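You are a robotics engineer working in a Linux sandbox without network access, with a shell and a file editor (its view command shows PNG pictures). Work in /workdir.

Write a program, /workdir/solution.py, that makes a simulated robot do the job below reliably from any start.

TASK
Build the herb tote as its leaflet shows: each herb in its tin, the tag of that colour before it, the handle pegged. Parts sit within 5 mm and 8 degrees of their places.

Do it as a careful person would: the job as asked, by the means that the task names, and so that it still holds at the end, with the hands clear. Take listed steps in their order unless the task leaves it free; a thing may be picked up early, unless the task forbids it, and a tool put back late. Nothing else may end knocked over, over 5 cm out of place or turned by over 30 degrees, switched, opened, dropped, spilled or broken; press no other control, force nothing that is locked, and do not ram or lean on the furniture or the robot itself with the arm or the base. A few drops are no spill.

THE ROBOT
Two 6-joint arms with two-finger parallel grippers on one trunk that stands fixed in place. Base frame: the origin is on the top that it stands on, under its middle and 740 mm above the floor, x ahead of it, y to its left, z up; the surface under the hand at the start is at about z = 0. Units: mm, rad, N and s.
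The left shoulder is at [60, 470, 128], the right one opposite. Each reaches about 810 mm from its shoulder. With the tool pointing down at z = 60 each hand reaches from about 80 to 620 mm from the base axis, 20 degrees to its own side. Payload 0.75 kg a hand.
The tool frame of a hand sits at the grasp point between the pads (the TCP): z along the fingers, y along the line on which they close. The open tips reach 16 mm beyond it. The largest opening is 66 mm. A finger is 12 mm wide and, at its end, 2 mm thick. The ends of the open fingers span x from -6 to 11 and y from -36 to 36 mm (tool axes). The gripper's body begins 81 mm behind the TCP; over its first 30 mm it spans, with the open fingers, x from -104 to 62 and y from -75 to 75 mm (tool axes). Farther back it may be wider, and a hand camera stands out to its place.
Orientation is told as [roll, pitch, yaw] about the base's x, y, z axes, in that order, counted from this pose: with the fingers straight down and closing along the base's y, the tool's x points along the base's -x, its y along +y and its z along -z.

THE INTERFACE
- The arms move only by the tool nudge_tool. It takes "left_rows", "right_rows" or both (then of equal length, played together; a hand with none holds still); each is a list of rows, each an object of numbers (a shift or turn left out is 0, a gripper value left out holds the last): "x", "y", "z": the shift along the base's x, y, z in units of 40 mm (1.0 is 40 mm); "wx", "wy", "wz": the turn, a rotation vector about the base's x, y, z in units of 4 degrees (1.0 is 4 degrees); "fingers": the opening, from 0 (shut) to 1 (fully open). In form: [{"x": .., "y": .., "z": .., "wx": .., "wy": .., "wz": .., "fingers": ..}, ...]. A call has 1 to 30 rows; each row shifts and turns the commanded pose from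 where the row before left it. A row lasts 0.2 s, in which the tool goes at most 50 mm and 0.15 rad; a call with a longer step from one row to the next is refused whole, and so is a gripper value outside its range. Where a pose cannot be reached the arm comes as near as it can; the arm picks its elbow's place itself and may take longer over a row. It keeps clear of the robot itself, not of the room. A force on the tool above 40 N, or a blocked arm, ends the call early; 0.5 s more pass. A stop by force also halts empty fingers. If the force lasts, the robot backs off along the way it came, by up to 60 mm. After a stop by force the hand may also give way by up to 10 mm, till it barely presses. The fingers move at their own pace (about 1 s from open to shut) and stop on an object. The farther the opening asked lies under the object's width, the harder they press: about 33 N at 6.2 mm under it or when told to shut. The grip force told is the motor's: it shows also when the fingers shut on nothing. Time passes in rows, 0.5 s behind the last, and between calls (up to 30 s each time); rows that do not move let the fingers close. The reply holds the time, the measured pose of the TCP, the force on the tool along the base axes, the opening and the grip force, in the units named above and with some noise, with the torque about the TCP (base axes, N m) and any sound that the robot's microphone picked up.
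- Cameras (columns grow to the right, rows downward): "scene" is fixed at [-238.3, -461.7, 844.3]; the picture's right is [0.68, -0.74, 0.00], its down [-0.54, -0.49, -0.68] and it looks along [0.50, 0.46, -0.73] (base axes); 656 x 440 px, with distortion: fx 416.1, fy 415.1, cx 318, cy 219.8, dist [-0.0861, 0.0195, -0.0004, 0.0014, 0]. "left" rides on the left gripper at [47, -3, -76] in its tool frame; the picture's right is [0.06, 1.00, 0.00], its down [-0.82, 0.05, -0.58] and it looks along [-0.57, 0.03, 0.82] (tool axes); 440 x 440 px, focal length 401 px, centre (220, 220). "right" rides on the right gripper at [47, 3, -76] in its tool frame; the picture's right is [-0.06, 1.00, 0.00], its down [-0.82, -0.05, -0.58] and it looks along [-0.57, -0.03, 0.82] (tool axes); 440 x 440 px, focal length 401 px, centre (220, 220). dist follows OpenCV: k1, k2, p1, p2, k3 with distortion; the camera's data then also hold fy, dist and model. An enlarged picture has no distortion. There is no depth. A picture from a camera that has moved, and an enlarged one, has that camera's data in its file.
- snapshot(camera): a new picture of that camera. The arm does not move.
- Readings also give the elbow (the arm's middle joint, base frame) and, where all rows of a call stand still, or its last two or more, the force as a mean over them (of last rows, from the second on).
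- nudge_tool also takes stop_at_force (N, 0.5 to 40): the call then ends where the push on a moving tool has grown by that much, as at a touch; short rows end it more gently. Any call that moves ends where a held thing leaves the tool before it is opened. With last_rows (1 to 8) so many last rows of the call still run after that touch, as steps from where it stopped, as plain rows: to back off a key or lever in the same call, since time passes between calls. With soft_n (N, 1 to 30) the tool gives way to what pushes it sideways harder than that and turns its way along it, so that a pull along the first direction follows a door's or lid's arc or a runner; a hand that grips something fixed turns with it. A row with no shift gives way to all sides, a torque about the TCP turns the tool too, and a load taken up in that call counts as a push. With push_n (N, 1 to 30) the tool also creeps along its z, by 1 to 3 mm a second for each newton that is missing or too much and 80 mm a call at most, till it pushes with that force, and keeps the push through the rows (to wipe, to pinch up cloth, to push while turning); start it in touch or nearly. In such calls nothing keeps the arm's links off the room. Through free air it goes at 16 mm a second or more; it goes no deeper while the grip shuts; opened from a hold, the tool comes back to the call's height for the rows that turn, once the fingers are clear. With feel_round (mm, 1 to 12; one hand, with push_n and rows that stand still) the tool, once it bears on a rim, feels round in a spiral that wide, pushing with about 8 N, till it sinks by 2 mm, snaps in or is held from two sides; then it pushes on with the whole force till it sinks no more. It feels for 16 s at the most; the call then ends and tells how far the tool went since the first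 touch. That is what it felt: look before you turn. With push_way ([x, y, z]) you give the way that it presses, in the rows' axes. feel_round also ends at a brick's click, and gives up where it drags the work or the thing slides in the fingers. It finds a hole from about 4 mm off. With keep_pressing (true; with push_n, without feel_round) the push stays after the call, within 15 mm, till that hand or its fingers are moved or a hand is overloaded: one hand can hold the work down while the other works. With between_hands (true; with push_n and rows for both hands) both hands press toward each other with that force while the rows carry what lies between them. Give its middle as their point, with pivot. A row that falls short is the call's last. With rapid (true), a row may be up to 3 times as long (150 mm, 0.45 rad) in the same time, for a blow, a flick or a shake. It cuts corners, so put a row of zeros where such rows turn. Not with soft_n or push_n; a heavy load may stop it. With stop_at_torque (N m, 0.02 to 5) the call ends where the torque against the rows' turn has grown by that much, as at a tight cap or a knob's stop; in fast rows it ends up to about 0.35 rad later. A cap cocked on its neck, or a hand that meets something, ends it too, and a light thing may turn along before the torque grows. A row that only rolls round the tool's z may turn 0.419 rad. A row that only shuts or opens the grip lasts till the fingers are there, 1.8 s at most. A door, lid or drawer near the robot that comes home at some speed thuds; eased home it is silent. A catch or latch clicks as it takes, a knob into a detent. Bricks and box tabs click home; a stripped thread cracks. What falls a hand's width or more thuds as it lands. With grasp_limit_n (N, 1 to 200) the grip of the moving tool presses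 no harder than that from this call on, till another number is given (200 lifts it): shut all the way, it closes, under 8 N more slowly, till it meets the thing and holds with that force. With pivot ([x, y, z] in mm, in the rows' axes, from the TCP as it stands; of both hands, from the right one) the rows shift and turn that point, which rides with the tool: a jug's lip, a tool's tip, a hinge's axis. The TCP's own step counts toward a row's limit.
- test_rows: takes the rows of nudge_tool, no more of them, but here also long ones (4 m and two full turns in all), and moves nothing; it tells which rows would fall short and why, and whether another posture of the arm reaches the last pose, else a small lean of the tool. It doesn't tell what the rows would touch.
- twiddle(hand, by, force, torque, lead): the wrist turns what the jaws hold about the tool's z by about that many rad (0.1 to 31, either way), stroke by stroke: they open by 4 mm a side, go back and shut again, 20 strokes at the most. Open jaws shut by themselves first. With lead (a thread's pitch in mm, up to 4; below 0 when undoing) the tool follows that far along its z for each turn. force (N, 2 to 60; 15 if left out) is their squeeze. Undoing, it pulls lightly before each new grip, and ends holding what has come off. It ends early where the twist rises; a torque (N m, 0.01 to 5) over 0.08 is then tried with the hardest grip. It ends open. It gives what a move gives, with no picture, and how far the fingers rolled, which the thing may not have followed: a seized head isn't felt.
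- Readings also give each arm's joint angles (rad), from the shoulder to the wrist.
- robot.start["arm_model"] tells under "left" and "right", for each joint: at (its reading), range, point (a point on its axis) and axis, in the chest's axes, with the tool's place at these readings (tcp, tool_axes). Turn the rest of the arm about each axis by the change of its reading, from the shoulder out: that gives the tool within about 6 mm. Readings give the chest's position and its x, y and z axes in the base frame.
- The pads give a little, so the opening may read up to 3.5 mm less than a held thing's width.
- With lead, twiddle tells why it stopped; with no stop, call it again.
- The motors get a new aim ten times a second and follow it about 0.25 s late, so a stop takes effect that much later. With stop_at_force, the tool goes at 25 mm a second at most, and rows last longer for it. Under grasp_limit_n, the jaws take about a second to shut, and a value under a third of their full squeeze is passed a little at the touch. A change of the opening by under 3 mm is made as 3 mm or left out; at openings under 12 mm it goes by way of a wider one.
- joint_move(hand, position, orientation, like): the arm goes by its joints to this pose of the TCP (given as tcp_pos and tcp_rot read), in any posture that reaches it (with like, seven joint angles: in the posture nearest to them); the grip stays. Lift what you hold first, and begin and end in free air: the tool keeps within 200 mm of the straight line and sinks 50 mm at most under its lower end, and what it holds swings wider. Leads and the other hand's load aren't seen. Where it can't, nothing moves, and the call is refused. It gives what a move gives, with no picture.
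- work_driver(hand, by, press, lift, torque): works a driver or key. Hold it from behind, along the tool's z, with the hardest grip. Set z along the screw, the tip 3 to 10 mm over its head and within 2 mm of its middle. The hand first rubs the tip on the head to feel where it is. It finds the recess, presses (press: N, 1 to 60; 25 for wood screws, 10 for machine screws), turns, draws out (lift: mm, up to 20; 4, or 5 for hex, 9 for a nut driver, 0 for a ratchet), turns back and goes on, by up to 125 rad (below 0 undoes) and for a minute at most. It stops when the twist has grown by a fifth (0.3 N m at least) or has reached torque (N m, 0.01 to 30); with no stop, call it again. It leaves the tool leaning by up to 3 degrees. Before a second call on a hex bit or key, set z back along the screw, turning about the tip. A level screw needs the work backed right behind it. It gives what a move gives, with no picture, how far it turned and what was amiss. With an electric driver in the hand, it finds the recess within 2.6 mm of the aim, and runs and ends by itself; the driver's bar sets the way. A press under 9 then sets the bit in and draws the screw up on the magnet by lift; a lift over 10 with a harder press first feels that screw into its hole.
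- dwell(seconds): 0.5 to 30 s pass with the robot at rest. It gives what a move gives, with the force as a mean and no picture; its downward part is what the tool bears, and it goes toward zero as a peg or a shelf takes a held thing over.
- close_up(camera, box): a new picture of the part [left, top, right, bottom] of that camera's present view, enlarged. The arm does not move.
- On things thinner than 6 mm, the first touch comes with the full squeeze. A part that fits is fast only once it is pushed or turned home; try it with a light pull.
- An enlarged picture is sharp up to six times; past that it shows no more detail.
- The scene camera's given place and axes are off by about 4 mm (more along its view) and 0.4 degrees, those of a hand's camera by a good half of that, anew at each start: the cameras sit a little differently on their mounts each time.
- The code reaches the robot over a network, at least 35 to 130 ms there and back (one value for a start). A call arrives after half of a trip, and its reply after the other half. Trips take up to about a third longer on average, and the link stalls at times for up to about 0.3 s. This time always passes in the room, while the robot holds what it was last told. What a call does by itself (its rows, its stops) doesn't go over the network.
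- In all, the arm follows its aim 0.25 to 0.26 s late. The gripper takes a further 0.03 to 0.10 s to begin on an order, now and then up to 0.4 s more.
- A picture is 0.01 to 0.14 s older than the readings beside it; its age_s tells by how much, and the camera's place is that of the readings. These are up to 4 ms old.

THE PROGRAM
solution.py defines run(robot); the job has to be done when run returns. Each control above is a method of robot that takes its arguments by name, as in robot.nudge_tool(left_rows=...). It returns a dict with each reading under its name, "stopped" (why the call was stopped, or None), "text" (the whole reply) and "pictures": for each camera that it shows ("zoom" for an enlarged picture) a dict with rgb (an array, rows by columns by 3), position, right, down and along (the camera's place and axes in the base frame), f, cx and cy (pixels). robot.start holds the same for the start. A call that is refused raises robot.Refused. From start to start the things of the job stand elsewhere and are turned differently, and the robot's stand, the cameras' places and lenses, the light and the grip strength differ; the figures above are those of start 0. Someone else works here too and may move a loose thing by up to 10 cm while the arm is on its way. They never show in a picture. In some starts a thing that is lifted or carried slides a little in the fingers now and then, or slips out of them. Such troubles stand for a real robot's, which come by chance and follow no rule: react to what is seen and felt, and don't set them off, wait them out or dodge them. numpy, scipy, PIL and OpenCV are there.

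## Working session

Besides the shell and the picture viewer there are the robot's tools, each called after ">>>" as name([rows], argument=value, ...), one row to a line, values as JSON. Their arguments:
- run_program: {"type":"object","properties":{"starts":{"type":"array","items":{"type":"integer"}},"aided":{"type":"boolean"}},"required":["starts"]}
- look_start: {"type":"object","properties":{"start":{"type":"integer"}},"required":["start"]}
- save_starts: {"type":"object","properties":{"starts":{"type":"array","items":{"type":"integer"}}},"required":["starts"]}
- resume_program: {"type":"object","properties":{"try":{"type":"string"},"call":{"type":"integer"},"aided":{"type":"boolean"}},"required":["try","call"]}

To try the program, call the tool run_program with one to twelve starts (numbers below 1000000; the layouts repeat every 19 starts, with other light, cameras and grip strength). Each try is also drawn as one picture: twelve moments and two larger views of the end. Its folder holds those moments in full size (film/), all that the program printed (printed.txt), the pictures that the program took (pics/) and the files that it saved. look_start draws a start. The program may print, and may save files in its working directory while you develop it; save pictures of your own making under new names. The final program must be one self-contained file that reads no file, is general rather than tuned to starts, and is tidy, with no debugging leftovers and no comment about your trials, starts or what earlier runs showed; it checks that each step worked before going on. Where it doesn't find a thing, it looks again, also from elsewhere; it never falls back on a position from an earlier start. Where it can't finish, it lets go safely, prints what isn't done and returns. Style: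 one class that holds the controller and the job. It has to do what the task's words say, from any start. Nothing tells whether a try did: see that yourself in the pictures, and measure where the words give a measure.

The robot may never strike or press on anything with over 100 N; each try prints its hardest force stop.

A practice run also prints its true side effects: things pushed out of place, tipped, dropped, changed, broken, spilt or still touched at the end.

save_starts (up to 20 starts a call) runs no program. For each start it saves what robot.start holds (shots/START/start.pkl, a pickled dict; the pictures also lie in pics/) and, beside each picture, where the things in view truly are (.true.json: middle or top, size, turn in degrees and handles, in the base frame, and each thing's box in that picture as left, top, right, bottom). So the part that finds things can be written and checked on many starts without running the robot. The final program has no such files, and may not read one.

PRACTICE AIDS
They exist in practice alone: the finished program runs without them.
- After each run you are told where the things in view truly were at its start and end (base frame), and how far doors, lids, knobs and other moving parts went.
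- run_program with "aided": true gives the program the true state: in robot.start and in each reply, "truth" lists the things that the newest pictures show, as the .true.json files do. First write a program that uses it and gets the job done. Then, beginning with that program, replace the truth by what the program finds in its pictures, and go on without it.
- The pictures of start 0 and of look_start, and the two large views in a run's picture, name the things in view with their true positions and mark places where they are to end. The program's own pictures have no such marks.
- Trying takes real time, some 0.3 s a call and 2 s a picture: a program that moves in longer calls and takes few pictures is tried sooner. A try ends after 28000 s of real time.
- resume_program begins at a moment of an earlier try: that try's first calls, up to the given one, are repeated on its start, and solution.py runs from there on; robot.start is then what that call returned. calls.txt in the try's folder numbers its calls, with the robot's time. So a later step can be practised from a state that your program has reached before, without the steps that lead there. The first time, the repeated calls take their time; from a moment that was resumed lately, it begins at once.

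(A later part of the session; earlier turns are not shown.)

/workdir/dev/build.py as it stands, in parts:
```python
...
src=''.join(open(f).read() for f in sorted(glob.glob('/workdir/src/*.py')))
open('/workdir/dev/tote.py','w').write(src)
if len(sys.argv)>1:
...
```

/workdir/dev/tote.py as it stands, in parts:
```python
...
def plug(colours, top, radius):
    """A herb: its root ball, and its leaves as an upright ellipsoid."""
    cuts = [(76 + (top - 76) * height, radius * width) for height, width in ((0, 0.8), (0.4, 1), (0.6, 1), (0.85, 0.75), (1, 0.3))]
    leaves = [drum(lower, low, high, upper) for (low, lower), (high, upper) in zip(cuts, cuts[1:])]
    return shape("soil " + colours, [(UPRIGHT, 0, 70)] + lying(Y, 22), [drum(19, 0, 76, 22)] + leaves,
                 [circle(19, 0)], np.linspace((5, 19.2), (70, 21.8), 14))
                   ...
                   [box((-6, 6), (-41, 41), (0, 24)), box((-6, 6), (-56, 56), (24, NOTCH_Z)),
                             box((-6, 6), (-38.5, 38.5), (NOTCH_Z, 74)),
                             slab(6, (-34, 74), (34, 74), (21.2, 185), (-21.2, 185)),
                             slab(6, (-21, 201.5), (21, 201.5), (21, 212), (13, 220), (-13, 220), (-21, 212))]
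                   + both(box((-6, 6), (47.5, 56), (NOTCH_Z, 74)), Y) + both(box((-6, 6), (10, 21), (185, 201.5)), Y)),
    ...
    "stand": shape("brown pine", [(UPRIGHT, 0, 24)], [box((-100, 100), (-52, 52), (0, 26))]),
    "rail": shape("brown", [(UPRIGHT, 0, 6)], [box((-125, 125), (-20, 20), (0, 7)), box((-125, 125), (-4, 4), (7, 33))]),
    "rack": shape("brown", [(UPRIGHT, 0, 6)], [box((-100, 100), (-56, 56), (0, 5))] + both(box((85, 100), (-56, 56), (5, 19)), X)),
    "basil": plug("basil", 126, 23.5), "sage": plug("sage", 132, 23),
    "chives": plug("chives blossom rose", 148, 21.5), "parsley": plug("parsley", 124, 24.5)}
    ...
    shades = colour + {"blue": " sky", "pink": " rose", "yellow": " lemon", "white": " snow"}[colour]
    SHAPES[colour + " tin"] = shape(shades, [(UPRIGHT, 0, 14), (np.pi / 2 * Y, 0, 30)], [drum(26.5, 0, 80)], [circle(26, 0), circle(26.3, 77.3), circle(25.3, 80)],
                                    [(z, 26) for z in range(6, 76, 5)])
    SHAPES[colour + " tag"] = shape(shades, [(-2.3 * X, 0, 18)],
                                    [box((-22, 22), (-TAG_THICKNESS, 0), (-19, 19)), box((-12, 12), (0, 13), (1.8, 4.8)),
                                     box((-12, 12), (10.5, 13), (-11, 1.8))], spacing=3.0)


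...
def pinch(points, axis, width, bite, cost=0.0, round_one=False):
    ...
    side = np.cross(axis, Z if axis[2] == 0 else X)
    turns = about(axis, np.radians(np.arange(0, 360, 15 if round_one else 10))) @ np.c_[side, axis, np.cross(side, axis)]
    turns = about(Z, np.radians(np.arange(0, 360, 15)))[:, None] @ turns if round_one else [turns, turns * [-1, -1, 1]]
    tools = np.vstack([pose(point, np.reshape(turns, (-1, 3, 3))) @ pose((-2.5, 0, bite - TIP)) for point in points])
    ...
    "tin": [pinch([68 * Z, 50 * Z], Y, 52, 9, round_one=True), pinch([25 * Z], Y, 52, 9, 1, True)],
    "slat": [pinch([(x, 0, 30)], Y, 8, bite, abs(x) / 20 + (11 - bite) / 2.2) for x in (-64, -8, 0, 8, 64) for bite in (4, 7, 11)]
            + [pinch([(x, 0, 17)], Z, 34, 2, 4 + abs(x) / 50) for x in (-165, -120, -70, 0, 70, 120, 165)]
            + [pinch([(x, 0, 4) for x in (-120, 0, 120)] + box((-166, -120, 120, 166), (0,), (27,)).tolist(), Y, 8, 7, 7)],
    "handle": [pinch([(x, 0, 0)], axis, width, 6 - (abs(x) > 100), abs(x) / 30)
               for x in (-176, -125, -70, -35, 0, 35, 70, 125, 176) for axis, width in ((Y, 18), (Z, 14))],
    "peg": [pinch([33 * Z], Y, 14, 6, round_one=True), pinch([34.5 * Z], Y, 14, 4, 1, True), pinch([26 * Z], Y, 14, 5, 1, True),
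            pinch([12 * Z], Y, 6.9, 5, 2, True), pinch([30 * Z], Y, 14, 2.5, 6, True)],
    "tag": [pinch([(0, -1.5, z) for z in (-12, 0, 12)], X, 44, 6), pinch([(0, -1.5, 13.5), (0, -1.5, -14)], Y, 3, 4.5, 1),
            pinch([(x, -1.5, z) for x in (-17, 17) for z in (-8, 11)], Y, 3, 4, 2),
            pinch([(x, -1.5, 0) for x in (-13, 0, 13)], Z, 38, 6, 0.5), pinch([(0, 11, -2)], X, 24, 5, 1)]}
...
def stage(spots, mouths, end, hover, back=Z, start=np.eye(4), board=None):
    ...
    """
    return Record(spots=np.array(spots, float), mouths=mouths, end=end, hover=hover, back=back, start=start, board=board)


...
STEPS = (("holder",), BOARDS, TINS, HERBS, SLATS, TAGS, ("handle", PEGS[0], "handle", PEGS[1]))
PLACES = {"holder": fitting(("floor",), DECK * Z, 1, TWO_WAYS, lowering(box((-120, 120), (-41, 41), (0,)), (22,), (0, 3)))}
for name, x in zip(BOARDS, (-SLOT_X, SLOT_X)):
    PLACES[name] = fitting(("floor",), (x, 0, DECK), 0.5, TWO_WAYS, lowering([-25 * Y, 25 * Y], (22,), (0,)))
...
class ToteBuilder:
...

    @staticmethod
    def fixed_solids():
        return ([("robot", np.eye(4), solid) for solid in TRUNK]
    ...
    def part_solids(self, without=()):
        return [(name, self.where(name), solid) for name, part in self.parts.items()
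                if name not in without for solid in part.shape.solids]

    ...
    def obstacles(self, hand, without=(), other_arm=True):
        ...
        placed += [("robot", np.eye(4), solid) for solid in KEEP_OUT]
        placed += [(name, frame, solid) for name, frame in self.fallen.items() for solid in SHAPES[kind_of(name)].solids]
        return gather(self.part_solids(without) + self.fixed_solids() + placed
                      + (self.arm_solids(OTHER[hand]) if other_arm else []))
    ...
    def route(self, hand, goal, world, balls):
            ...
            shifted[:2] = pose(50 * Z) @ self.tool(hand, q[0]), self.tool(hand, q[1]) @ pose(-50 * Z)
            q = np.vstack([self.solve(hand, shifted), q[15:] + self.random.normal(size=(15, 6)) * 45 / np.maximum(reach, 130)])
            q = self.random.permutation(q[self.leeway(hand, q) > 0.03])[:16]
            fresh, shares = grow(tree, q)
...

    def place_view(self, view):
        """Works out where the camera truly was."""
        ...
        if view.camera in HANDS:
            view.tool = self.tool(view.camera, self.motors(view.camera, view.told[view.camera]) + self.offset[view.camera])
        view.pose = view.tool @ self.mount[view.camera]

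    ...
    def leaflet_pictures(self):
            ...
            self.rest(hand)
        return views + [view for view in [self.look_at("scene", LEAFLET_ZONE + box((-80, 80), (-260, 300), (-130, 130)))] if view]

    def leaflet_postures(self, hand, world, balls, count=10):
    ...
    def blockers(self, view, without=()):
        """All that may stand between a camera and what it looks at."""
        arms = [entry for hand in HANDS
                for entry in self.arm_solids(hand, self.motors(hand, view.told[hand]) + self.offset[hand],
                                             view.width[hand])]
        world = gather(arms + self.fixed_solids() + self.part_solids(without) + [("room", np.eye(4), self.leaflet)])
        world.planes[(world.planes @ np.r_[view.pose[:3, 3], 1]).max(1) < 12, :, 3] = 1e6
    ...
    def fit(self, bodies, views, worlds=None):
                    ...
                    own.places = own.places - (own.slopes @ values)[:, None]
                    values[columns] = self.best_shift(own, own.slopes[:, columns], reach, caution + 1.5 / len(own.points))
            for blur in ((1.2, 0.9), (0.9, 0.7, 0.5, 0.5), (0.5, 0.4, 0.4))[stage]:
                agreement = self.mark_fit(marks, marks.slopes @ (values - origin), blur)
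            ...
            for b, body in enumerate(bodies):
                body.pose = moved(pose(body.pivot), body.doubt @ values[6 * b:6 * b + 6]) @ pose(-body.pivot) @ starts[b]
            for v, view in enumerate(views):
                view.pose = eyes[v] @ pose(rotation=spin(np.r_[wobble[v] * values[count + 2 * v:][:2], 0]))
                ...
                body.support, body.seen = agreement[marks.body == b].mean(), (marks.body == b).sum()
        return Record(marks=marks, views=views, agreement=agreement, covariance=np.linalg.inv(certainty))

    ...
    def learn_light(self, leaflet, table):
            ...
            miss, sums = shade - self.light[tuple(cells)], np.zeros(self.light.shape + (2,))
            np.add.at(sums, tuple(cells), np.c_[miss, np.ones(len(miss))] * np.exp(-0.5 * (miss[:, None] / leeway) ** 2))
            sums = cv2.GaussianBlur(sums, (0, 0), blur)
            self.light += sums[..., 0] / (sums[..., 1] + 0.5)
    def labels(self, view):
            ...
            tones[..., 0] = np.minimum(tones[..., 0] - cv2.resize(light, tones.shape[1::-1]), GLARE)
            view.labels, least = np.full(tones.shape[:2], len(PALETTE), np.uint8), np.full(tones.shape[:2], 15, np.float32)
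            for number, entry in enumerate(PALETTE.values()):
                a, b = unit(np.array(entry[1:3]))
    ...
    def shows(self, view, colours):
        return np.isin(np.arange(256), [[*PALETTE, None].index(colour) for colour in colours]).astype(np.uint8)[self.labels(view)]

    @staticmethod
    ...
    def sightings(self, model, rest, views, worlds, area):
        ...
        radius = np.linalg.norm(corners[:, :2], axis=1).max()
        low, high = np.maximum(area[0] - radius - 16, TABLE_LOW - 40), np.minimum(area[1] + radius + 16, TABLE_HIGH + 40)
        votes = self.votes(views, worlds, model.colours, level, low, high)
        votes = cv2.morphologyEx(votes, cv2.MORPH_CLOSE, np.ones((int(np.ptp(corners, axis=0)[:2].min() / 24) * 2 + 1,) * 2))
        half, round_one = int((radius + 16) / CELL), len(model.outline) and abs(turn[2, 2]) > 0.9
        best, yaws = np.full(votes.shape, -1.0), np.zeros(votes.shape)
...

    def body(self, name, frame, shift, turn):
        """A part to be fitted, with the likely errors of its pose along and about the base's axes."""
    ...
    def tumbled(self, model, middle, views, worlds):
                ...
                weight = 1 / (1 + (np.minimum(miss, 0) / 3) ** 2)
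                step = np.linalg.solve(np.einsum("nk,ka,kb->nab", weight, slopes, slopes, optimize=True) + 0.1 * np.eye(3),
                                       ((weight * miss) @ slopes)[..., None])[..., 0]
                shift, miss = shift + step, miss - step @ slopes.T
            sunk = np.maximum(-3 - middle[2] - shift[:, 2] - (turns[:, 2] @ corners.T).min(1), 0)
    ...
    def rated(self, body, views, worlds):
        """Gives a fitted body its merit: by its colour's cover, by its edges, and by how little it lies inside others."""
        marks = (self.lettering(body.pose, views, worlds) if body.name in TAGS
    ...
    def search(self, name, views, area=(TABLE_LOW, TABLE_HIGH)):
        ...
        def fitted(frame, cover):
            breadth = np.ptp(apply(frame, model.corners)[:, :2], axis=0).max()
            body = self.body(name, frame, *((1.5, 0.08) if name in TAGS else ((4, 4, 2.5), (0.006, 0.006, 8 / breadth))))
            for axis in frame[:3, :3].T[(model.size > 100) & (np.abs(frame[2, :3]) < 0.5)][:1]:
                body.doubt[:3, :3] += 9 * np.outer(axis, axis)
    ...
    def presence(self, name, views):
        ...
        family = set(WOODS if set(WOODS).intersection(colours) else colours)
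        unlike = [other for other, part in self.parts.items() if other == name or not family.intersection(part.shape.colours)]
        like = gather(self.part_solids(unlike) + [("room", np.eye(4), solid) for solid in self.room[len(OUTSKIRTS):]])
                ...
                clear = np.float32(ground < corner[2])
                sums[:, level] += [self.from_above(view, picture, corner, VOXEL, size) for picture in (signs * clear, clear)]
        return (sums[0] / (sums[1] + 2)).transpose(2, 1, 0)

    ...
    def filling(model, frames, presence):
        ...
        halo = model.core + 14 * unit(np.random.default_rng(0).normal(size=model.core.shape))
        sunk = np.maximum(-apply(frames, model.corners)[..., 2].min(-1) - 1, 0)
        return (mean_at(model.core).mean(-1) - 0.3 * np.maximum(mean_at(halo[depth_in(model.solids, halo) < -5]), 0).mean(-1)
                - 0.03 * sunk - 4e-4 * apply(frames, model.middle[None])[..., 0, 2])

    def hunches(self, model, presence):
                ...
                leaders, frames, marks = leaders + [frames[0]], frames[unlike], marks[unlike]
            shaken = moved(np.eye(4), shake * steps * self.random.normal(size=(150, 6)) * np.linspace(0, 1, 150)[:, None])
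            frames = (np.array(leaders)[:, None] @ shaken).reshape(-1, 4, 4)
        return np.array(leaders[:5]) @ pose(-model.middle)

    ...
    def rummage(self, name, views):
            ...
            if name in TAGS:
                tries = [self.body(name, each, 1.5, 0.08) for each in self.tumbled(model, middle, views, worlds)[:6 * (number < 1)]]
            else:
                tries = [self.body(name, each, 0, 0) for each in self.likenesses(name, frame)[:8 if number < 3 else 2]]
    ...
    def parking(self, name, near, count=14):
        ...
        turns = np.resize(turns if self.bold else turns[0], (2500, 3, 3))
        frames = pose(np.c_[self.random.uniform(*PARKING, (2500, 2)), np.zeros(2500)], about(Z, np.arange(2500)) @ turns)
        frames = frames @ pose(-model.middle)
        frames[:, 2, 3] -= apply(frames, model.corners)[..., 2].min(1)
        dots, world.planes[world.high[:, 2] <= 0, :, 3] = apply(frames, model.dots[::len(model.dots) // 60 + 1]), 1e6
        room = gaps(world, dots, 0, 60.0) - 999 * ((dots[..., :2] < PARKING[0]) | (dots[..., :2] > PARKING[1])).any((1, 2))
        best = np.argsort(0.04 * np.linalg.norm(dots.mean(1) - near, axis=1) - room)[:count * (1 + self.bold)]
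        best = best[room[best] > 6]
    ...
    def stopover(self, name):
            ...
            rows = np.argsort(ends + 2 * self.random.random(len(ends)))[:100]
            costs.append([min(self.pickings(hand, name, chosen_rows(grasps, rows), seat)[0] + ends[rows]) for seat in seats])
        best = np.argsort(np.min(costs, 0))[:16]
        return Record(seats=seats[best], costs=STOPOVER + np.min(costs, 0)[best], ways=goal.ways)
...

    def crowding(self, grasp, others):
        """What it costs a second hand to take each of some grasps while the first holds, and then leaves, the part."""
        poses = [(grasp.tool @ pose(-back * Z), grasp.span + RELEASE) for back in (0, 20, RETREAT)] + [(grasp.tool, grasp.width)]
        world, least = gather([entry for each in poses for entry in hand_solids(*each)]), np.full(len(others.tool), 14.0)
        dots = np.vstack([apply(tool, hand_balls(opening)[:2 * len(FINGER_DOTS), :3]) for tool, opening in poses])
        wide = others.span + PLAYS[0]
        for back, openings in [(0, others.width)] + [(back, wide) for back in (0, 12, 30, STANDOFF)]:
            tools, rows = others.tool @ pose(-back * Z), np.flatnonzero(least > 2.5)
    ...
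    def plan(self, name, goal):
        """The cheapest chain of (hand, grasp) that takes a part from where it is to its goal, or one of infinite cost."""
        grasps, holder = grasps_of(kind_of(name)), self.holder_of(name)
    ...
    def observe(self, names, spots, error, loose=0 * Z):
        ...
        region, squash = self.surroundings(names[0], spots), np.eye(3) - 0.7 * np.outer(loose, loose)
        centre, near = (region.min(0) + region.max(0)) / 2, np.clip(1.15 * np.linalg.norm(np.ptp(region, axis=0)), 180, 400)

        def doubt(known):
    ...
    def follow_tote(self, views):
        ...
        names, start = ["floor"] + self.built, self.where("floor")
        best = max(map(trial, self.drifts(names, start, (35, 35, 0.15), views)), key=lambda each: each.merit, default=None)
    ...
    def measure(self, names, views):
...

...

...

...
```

```bash
cd /workdir; cp dev/tote.py /tmp/tote_before.py; cat > /tmp/e4.py <<'EOF'
import sys; sys.path.insert(0,'/workdir/dev')
from ed import *
def S(f,a,b): sub('src/'+f,a,b)
f='15_parts.py'
S(f,'''    cuts = [(76 + (top - 76) * height, radius * width) for height, width in ((0, 0.8), (0.4, 1), (0.6, 1), (0.85, 0.75), (1, 0.3))]
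''','''    cuts = [(76 + (top - 76) * height, radius * width)
            for height, width in ((0, 0.8), (0.4, 1), (0.6, 1), (0.85, 0.75), (1, 0.3))]
''')
S(f,'''    "rail": shape("brown", [(UPRIGHT, 0, 6)], [box(''','''    "rail": shape("brown", [(UPRIGHT, 0, 6)],
                  [box(''')
S(f,'''    "rack": shape("brown", [(UPRIGHT, 0, 6)], [box(''','''    "rack": shape("brown", [(UPRIGHT, 0, 6)],
                  [box(''')
S(f,'''[drum(26.5, 0, 80)], [circle(26, 0), circle(26.3, 77.3), circle(25.3, 80)],
''','''[drum(26.5, 0, 80)],
                                    [circle(26, 0), circle(26.3, 77.3), circle(25.3, 80)],
''')
S(f,'''(-19, 19)), box((-12, 12), (0, 13), (1.8, 4.8)),
                                     box((-12, 12), (10.5, 13), (-11, 1.8))], spacing=3.0)''','''(-19, 19)),
                                     box((-12, 12), (0, 13), (1.8, 4.8)), box((-12, 12), (10.5, 13), (-11, 1.8))],
                                    spacing=3.0)''')
S(f,'''                             box((-6, 6), (-38.5, 38.5), (NOTCH_Z, 74)),
                             slab(6, (-34, 74), (34, 74), (21.2, 185), (-21.2, 185)),
                             slab(6, (-21, 201.5)''','''                    box((-6, 6), (-38.5, 38.5), (NOTCH_Z, 74)),
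                    slab(6, (-34, 74), (34, 74), (21.2, 185), (-21.2, 185)),
                    slab(6, (-21, 201.5)''')
f='18_grasps.py'
S(f,'''    turns = about(axis, np.radians(np.arange(0, 360, 15 if round_one else 10))) @ np.c_[side, axis, np.cross(side, axis)]
''','''    angles = np.radians(np.arange(0, 360, 15 if round_one else 10))
    turns = about(axis, angles) @ np.c_[side, axis, np.cross(side, axis)]
''')
S(f,'about(Z, np.radians(np.arange(0, 360, 15)))[:, None]','about(Z, angles)[:, None]')
S(f,'''(11 - bite) / 2.2) for x in (-64, -8, 0, 8, 64) for bite in (4, 7, 11)]''','''(11 - bite) / 2.2)
             for x in (-64, -8, 0, 8, 64) for bite in (4, 7, 11)]''')
S(f,'''[(x, 0, 4) for x in (-120, 0, 120)] + box((-166, -120, 120, 166), (0,), (27,)).tolist(), Y, 8, 7, 7)],''','''[(x, 0, 4) for x in (-120, 0, 120)] + [(x, 0, 27) for x in (-166, -120, 120, 166)], Y, 8, 7, 7)],''')
S(f,'''pinch([34.5 * Z], Y, 14, 4, 1, True), pinch([26 * Z], Y, 14, 5, 1, True),
            pinch([12 * Z], Y, 6.9, 5, 2, True), pinch(''','''pinch([34.5 * Z], Y, 14, 4, 1, True),
            pinch([26 * Z], Y, 14, 5, 1, True), pinch([12 * Z], Y, 6.9, 5, 2, True),
            pinch(''')
S(f,'''X, 44, 6), pinch([(0, -1.5, 13.5)''','''X, 44, 6),
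            pinch([(0, -1.5, 13.5)''')
f='19_places.py'
S(f,'''hover=hover, back=back, start=start, board=board)''','''hover=hover, back=back, start=start,
                  board=board)''')
S(f,'''DECK * Z, 1, TWO_WAYS, lowering(box(''','''DECK * Z, 1, TWO_WAYS,
                            lowering(box(''')
f='25_world.py'
S(f,'''in self.fallen.items() for solid in''','''in self.fallen.items()
                   for solid in''')
S(f,'''            q = np.vstack([self.solve(hand, shifted), q[15:] + self.random.normal(size=(15, 6)) * 45 / np.maximum(reach, 130)])
''','''            bent = q[15:] + self.random.normal(size=(15, 6)) * 45 / np.maximum(reach, 130)
            q = np.vstack([self.solve(hand, shifted), bent])
''')
f='30_camera.py'
S(f,'''            view.tool = self.tool(view.camera, self.motors(view.camera, view.told[view.camera]) + self.offset[view.camera])
''','''            view.tool = self.tool(view.camera, self.joints_at(view, view.camera))
''')
S(f,'''    def place_view(self, view):''','''    def joints_at(self, view, hand):
        """An arm's joint angles when a picture was taken."""
        return self.motors(hand, view.told[hand]) + self.offset[hand]

    def place_view(self, view):''')
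f='35_survey.py'
S(f,'''        return views + [view for view in [self.look_at("scene", LEAFLET_ZONE + box((-80, 80), (-260, 300), (-130, 130)))] if view]
''','''        views.append(self.look_at("scene", LEAFLET_ZONE + box((-80, 80), (-260, 300), (-130, 130))))
        return [view for view in views if view]
''')
f='40_fit.py'
S(f,'''        arms = [entry for hand in HANDS
                for entry in self.arm_solids(hand, self.motors(hand, view.told[hand]) + self.offset[hand],
                                             view.width[hand])]
''','''        arms = [entry for hand in HANDS
                for entry in self.arm_solids(hand, self.joints_at(view, hand), view.width[hand])]
''')
S(f,'''                    values[columns] = self.best_shift(own, own.slopes[:, columns], reach, caution + 1.5 / len(own.points))
''','''                    caution += 1.5 / len(own.points)
                    values[columns] = self.best_shift(own, own.slopes[:, columns], reach, caution)
''')
S(f,'''                body.pose = moved(pose(body.pivot), body.doubt @ values[6 * b:6 * b + 6]) @ pose(-body.pivot) @ starts[b]
''','''                step = body.doubt @ values[6 * b:6 * b + 6]
                body.pose = moved(pose(body.pivot), step) @ pose(-body.pivot) @ starts[b]
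''')
S(f,''', covariance=np.linalg.inv(certainty))''',')')
f='45_find.py'
S(f,'''            np.add.at(sums, tuple(cells), np.c_[miss, np.ones(len(miss))] * np.exp(-0.5 * (miss[:, None] / leeway) ** 2))
''','''            weight = np.exp(-0.5 * (miss / leeway) ** 2)
            np.add.at(sums, tuple(cells), np.c_[weight * miss, weight])
''')
S(f,'''            view.labels, least = np.full(tones.shape[:2], len(PALETTE), np.uint8), np.full(tones.shape[:2], 15, np.float32)
''','''            view.labels = np.full(tones.shape[:2], len(PALETTE), np.uint8)
            least = np.full(tones.shape[:2], 15, np.float32)
''')
S(f,'''        return np.isin(np.arange(256), [[*PALETTE, None].index(colour) for colour in colours]).astype(np.uint8)[self.labels(view)]
''','''        """The mask of a picture's pixels that have one of these colours; None stands for any unknown one."""
        return np.uint8([colour in colours for colour in (*PALETTE, None)])[self.labels(view)]
''')
S(f,'''        low, high = np.maximum(area[0] - radius - 16, TABLE_LOW - 40), np.minimum(area[1] + radius + 16, TABLE_HIGH + 40)
''','''        low = np.maximum(area[0] - radius - 16, TABLE_LOW - 40)
        high = np.minimum(area[1] + radius + 16, TABLE_HIGH + 40)
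''')
S(f,'''        votes = cv2.morphologyEx(votes, cv2.MORPH_CLOSE, np.ones((int(np.ptp(corners, axis=0)[:2].min() / 24) * 2 + 1,) * 2))
''','''        holes = int(np.ptp(corners, axis=0)[:2].min() / 24) * 2 + 1
        votes = cv2.morphologyEx(votes, cv2.MORPH_CLOSE, np.ones((holes, holes)))
''')
S(f,'''                step = np.linalg.solve(np.einsum("nk,ka,kb->nab", weight, slopes, slopes, optimize=True) + 0.1 * np.eye(3),
                                       ((weight * miss) @ slopes)[..., None])[..., 0]
''','''                firmness = np.einsum("nk,ka,kb->nab", weight, slopes, slopes, optimize=True) + 0.1 * np.eye(3)
                step = np.linalg.solve(firmness, ((weight * miss) @ slopes)[..., None])[..., 0]
''')
S(f,"Gives a fitted body its merit: by its colour's cover, by its edges, and by how little it lies inside others.","Gives a fitted body its merit: by its colour's cover, its edges, and how little it lies inside others.")
S(f,'''            body = self.body(name, frame, *((1.5, 0.08) if name in TAGS else ((4, 4, 2.5), (0.006, 0.006, 8 / breadth))))
''','''            shift, turn = (1.5, 0.08) if name in TAGS else ((4, 4, 2.5), (0.006, 0.006, 8 / breadth))
            body = self.body(name, frame, shift, turn)
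''')
S(f,'''    def body(self, name, frame, shift, turn):''','''    @staticmethod
    def body(name, frame, shift, turn):''')
f='47_fallen.py'
S(f,'''self.parts.items() if other == name or not family''','''self.parts.items()
                  if other == name or not family''')
S(f,'''corner, VOXEL, size) for picture in (signs * clear, clear)]''','''corner, VOXEL, size)
                                   for picture in (signs * clear, clear)]''')
S(f,'''        sunk = np.maximum(-apply(frames, model.corners)[..., 2].min(-1) - 1, 0)
        return (mean_at(model.core).mean(-1) - 0.3 * np.maximum(mean_at(halo[depth_in(model.solids, halo) < -5]), 0).mean(-1)
''','''        halo = halo[depth_in(model.solids, halo) < -5]
        sunk = np.maximum(-apply(frames, model.corners)[..., 2].min(-1) - 1, 0)
        return (mean_at(model.core).mean(-1) - 0.3 * np.maximum(mean_at(halo), 0).mean(-1)
''')
S(f,'''            shaken = moved(np.eye(4), shake * steps * self.random.normal(size=(150, 6)) * np.linspace(0, 1, 150)[:, None])
            frames = (np.array(leaders)[:, None] @ shaken).reshape(-1, 4, 4)
''','''            shakes = shake * steps * self.random.normal(size=(150, 6)) * np.linspace(0, 1, 150)[:, None]
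            frames = (np.array(leaders)[:, None] @ moved(np.eye(4), shakes)).reshape(-1, 4, 4)
''')
S(f,'''                tries = [self.body(name, each, 1.5, 0.08) for each in self.tumbled(model, middle, views, worlds)[:6 * (number < 1)]]
''','''                frames = self.tumbled(model, middle, views, worlds) if number == 0 else []
                tries = [self.body(name, each, 1.5, 0.08) for each in frames]
''')
f='50_plan.py'
S(f,'''        frames = pose(np.c_[self.random.uniform(*PARKING, (2500, 2)), np.zeros(2500)], about(Z, np.arange(2500)) @ turns)
        frames = frames @ pose(-model.middle)
''','''        spots = np.c_[self.random.uniform(*PARKING, (2500, 2)), np.zeros(2500)]
        frames = pose(spots, about(Z, np.arange(2500)) @ turns) @ pose(-model.middle)
''')
S(f,'''        room = gaps(world, dots, 0, 60.0) - 999 * ((dots[..., :2] < PARKING[0]) | (dots[..., :2] > PARKING[1])).any((1, 2))
''','''        outside = ((dots[..., :2] < PARKING[0]) | (dots[..., :2] > PARKING[1])).any((1, 2))
        room = gaps(world, dots, 0, 60.0) - 999 * outside
''')
S(f,'''            costs.append([min(self.pickings(hand, name, chosen_rows(grasps, rows), seat)[0] + ends[rows]) for seat in seats])
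''','''            useful = chosen_rows(grasps, rows)
            costs.append([min(self.pickings(hand, name, useful, seat)[0] + ends[rows]) for seat in seats])
''')
S(f,'''    def crowding(self, grasp, others):''','''    @staticmethod
    def crowding(grasp, others):''')
S(f,''' for back in (0, 20, RETREAT)] + [(grasp.tool, grasp.width)]
        world, least = gather([entry for each in poses for entry in hand_solids(*each)]), np.full(len(others.tool), 14.0)
''',''' for back in (0, 20, RETREAT)]
        poses.append((grasp.tool, grasp.width))
        world = gather([entry for each in poses for entry in hand_solids(*each)])
''')
S(f,'''        wide = others.span + PLAYS[0]
''','''        wide, least = others.span + PLAYS[0], np.full(len(others.tool), 14.0)
''')
S(f,"The cheapest chain of (hand, grasp) that takes a part from where it is to its goal, or one of infinite cost.","The cheapest chain of (hand, grasp) that takes a part to its goal, or one of infinite cost.")
f='55_track.py'
S(f,'''        centre, near = (region.min(0) + region.max(0)) / 2, np.clip(1.15 * np.linalg.norm(np.ptp(region, axis=0)), 180, 400)
''','''        centre = (region.min(0) + region.max(0)) / 2
        near = np.clip(1.15 * np.linalg.norm(np.ptp(region, axis=0)), 180, 400)
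''')
S(f,'''        best = max(map(trial, self.drifts(names, start, (35, 35, 0.15), views)), key=lambda each: each.merit, default=None)
''','''        moves = self.drifts(names, start, (35, 35, 0.15), views)
        best = max(map(trial, moves), key=lambda each: each.merit, default=None)
''')
S(f,'''            doubtful = [body for body in bodies if body.name in ["floor"] + self.built and body.support < 0.56 < body.seen]
''','''            doubtful = any(body.name in ["floor"] + self.built and body.seen and body.support < 0.56 for body in bodies)
''')
S(f,"Takes a part for fallen. Till it is found, the arms keep clear of where it would be had it dropped straight.","Takes a part for fallen. Till it is found, the arms keep clear of the spot right below where it was.")
f='60_handle.py'
S(f,'''            require(self.advance(hand, tool_at(0), tool_at(0)[:3, 2]) < 7 and self.settle(hand, tool_at(0), tips, 1.0, 3) < 4,
                    "the fingers met something")
''','''            require(self.advance(hand, tool_at(0), tool_at(0)[:3, 2]) < 7
                    and self.settle(hand, tool_at(0), tips, 1.0, 3) < 4, "the fingers met something")
''')
S(f,"Gets a part into a hand that can put it in its place, by way of the table if that is easier. Gives the hand.","Gets a part into a hand that can put it in place, by way of the table if that is easier. Gives the hand.")
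S(f,'''                if (shifts() @ up).mean() < mouth - 3.2 and self.advance(hand, tool_at(mouth - 5, sideways()), -up) < 2.5:
''','''                entered = (shifts() @ up).mean() < mouth - 3.2
                if entered and self.advance(hand, tool_at(mouth - 5, sideways()), -up) < 2.5:
''')
S(f,'''            self.measure(["handle", *BOARDS, "floor"], self.glance(self.surroundings("handle", self.key_spots("handle"))))
''','''            views = self.glance(self.surroundings("handle", self.key_spots("handle")))
            self.measure(["handle", *BOARDS, "floor"], views)
''')
S(f,'''            ahead = (apply(self.where(name), stage.spots[0]) - apply(self.seat(name) @ stage.start, stage.spots[0])) @ back
''','''            ahead = apply(self.where(name) - self.seat(name) @ stage.start, stage.spots[0]) @ back
''')
S(f,"Works the threaded handle to and fro in ever shorter strokes, which leaves the boards upright and it centred.","Works the threaded handle to and fro in ever shorter strokes, to centre it and leave the boards upright.")
f='70_job.py'
S(f,'''            return names[1] in self.measure(names[1:] + ["floor"], views) and self.fits(name) and self.colour_fits(name, views)
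''','''            seen = self.measure(names[1:] + ["floor"], views)
            return names[1] in seen and self.fits(name) and self.colour_fits(name, views)
''')
EOF
python3 /tmp/e4.py; python3 dev/build.py; awk 'length>120{print FILENAME":"FNR": "$0}' src/*.py; grep -n "covariance" src/* dev/harness.py; cd dev; python3 - <<'EOF'
import importlib.util,numpy as np
def L(p,n):
    s=importlib.util.spec_from_file_location(n,p); m=importlib.util.module_from_spec(s); s.loader.exec_module(m); return m
a,b=L('/tmp/tote_before.py','a'),L('/workdir/dev/tote.py','b')
for k in a.SHAPES:
    assert np.allclose(a.SHAPES[k].edges,b.SHAPES[k].edges) and np.allclose(a.SHAPES[k].corners,b.SHAPES[k].corners),k
for k in a.PINCHES:
    assert np.allclose(a.joined(a.PINCHES[k]).tool,b.joined(b.PINCHES[k]).tool),k
print('same')
EOF
```

```text
src/55_track.py:24:        """How firmly a view fixes a part, or the first against the others, at each spot: inverse covariances."""
same
```

```bash
cd /workdir; ls; wc -l src/*
```

```text
dev
old
pics
runs
shots
solution.py
src
start0
view
   108 src/00_head.py
   127 src/10_solids.py
   121 src/15_parts.py
    21 src/17_colours.py
    83 src/18_grasps.py
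    67 src/19_places.py
   191 src/20_arm.py
   123 src/25_world.py
    73 src/30_camera.py
   140 src/35_survey.py
   144 src/40_fit.py
   251 src/45_find.py
   101 src/47_fallen.py
   225 src/50_plan.py
   310 src/55_track.py
   367 src/60_handle.py
   132 src/70_job.py
  2584 total
```

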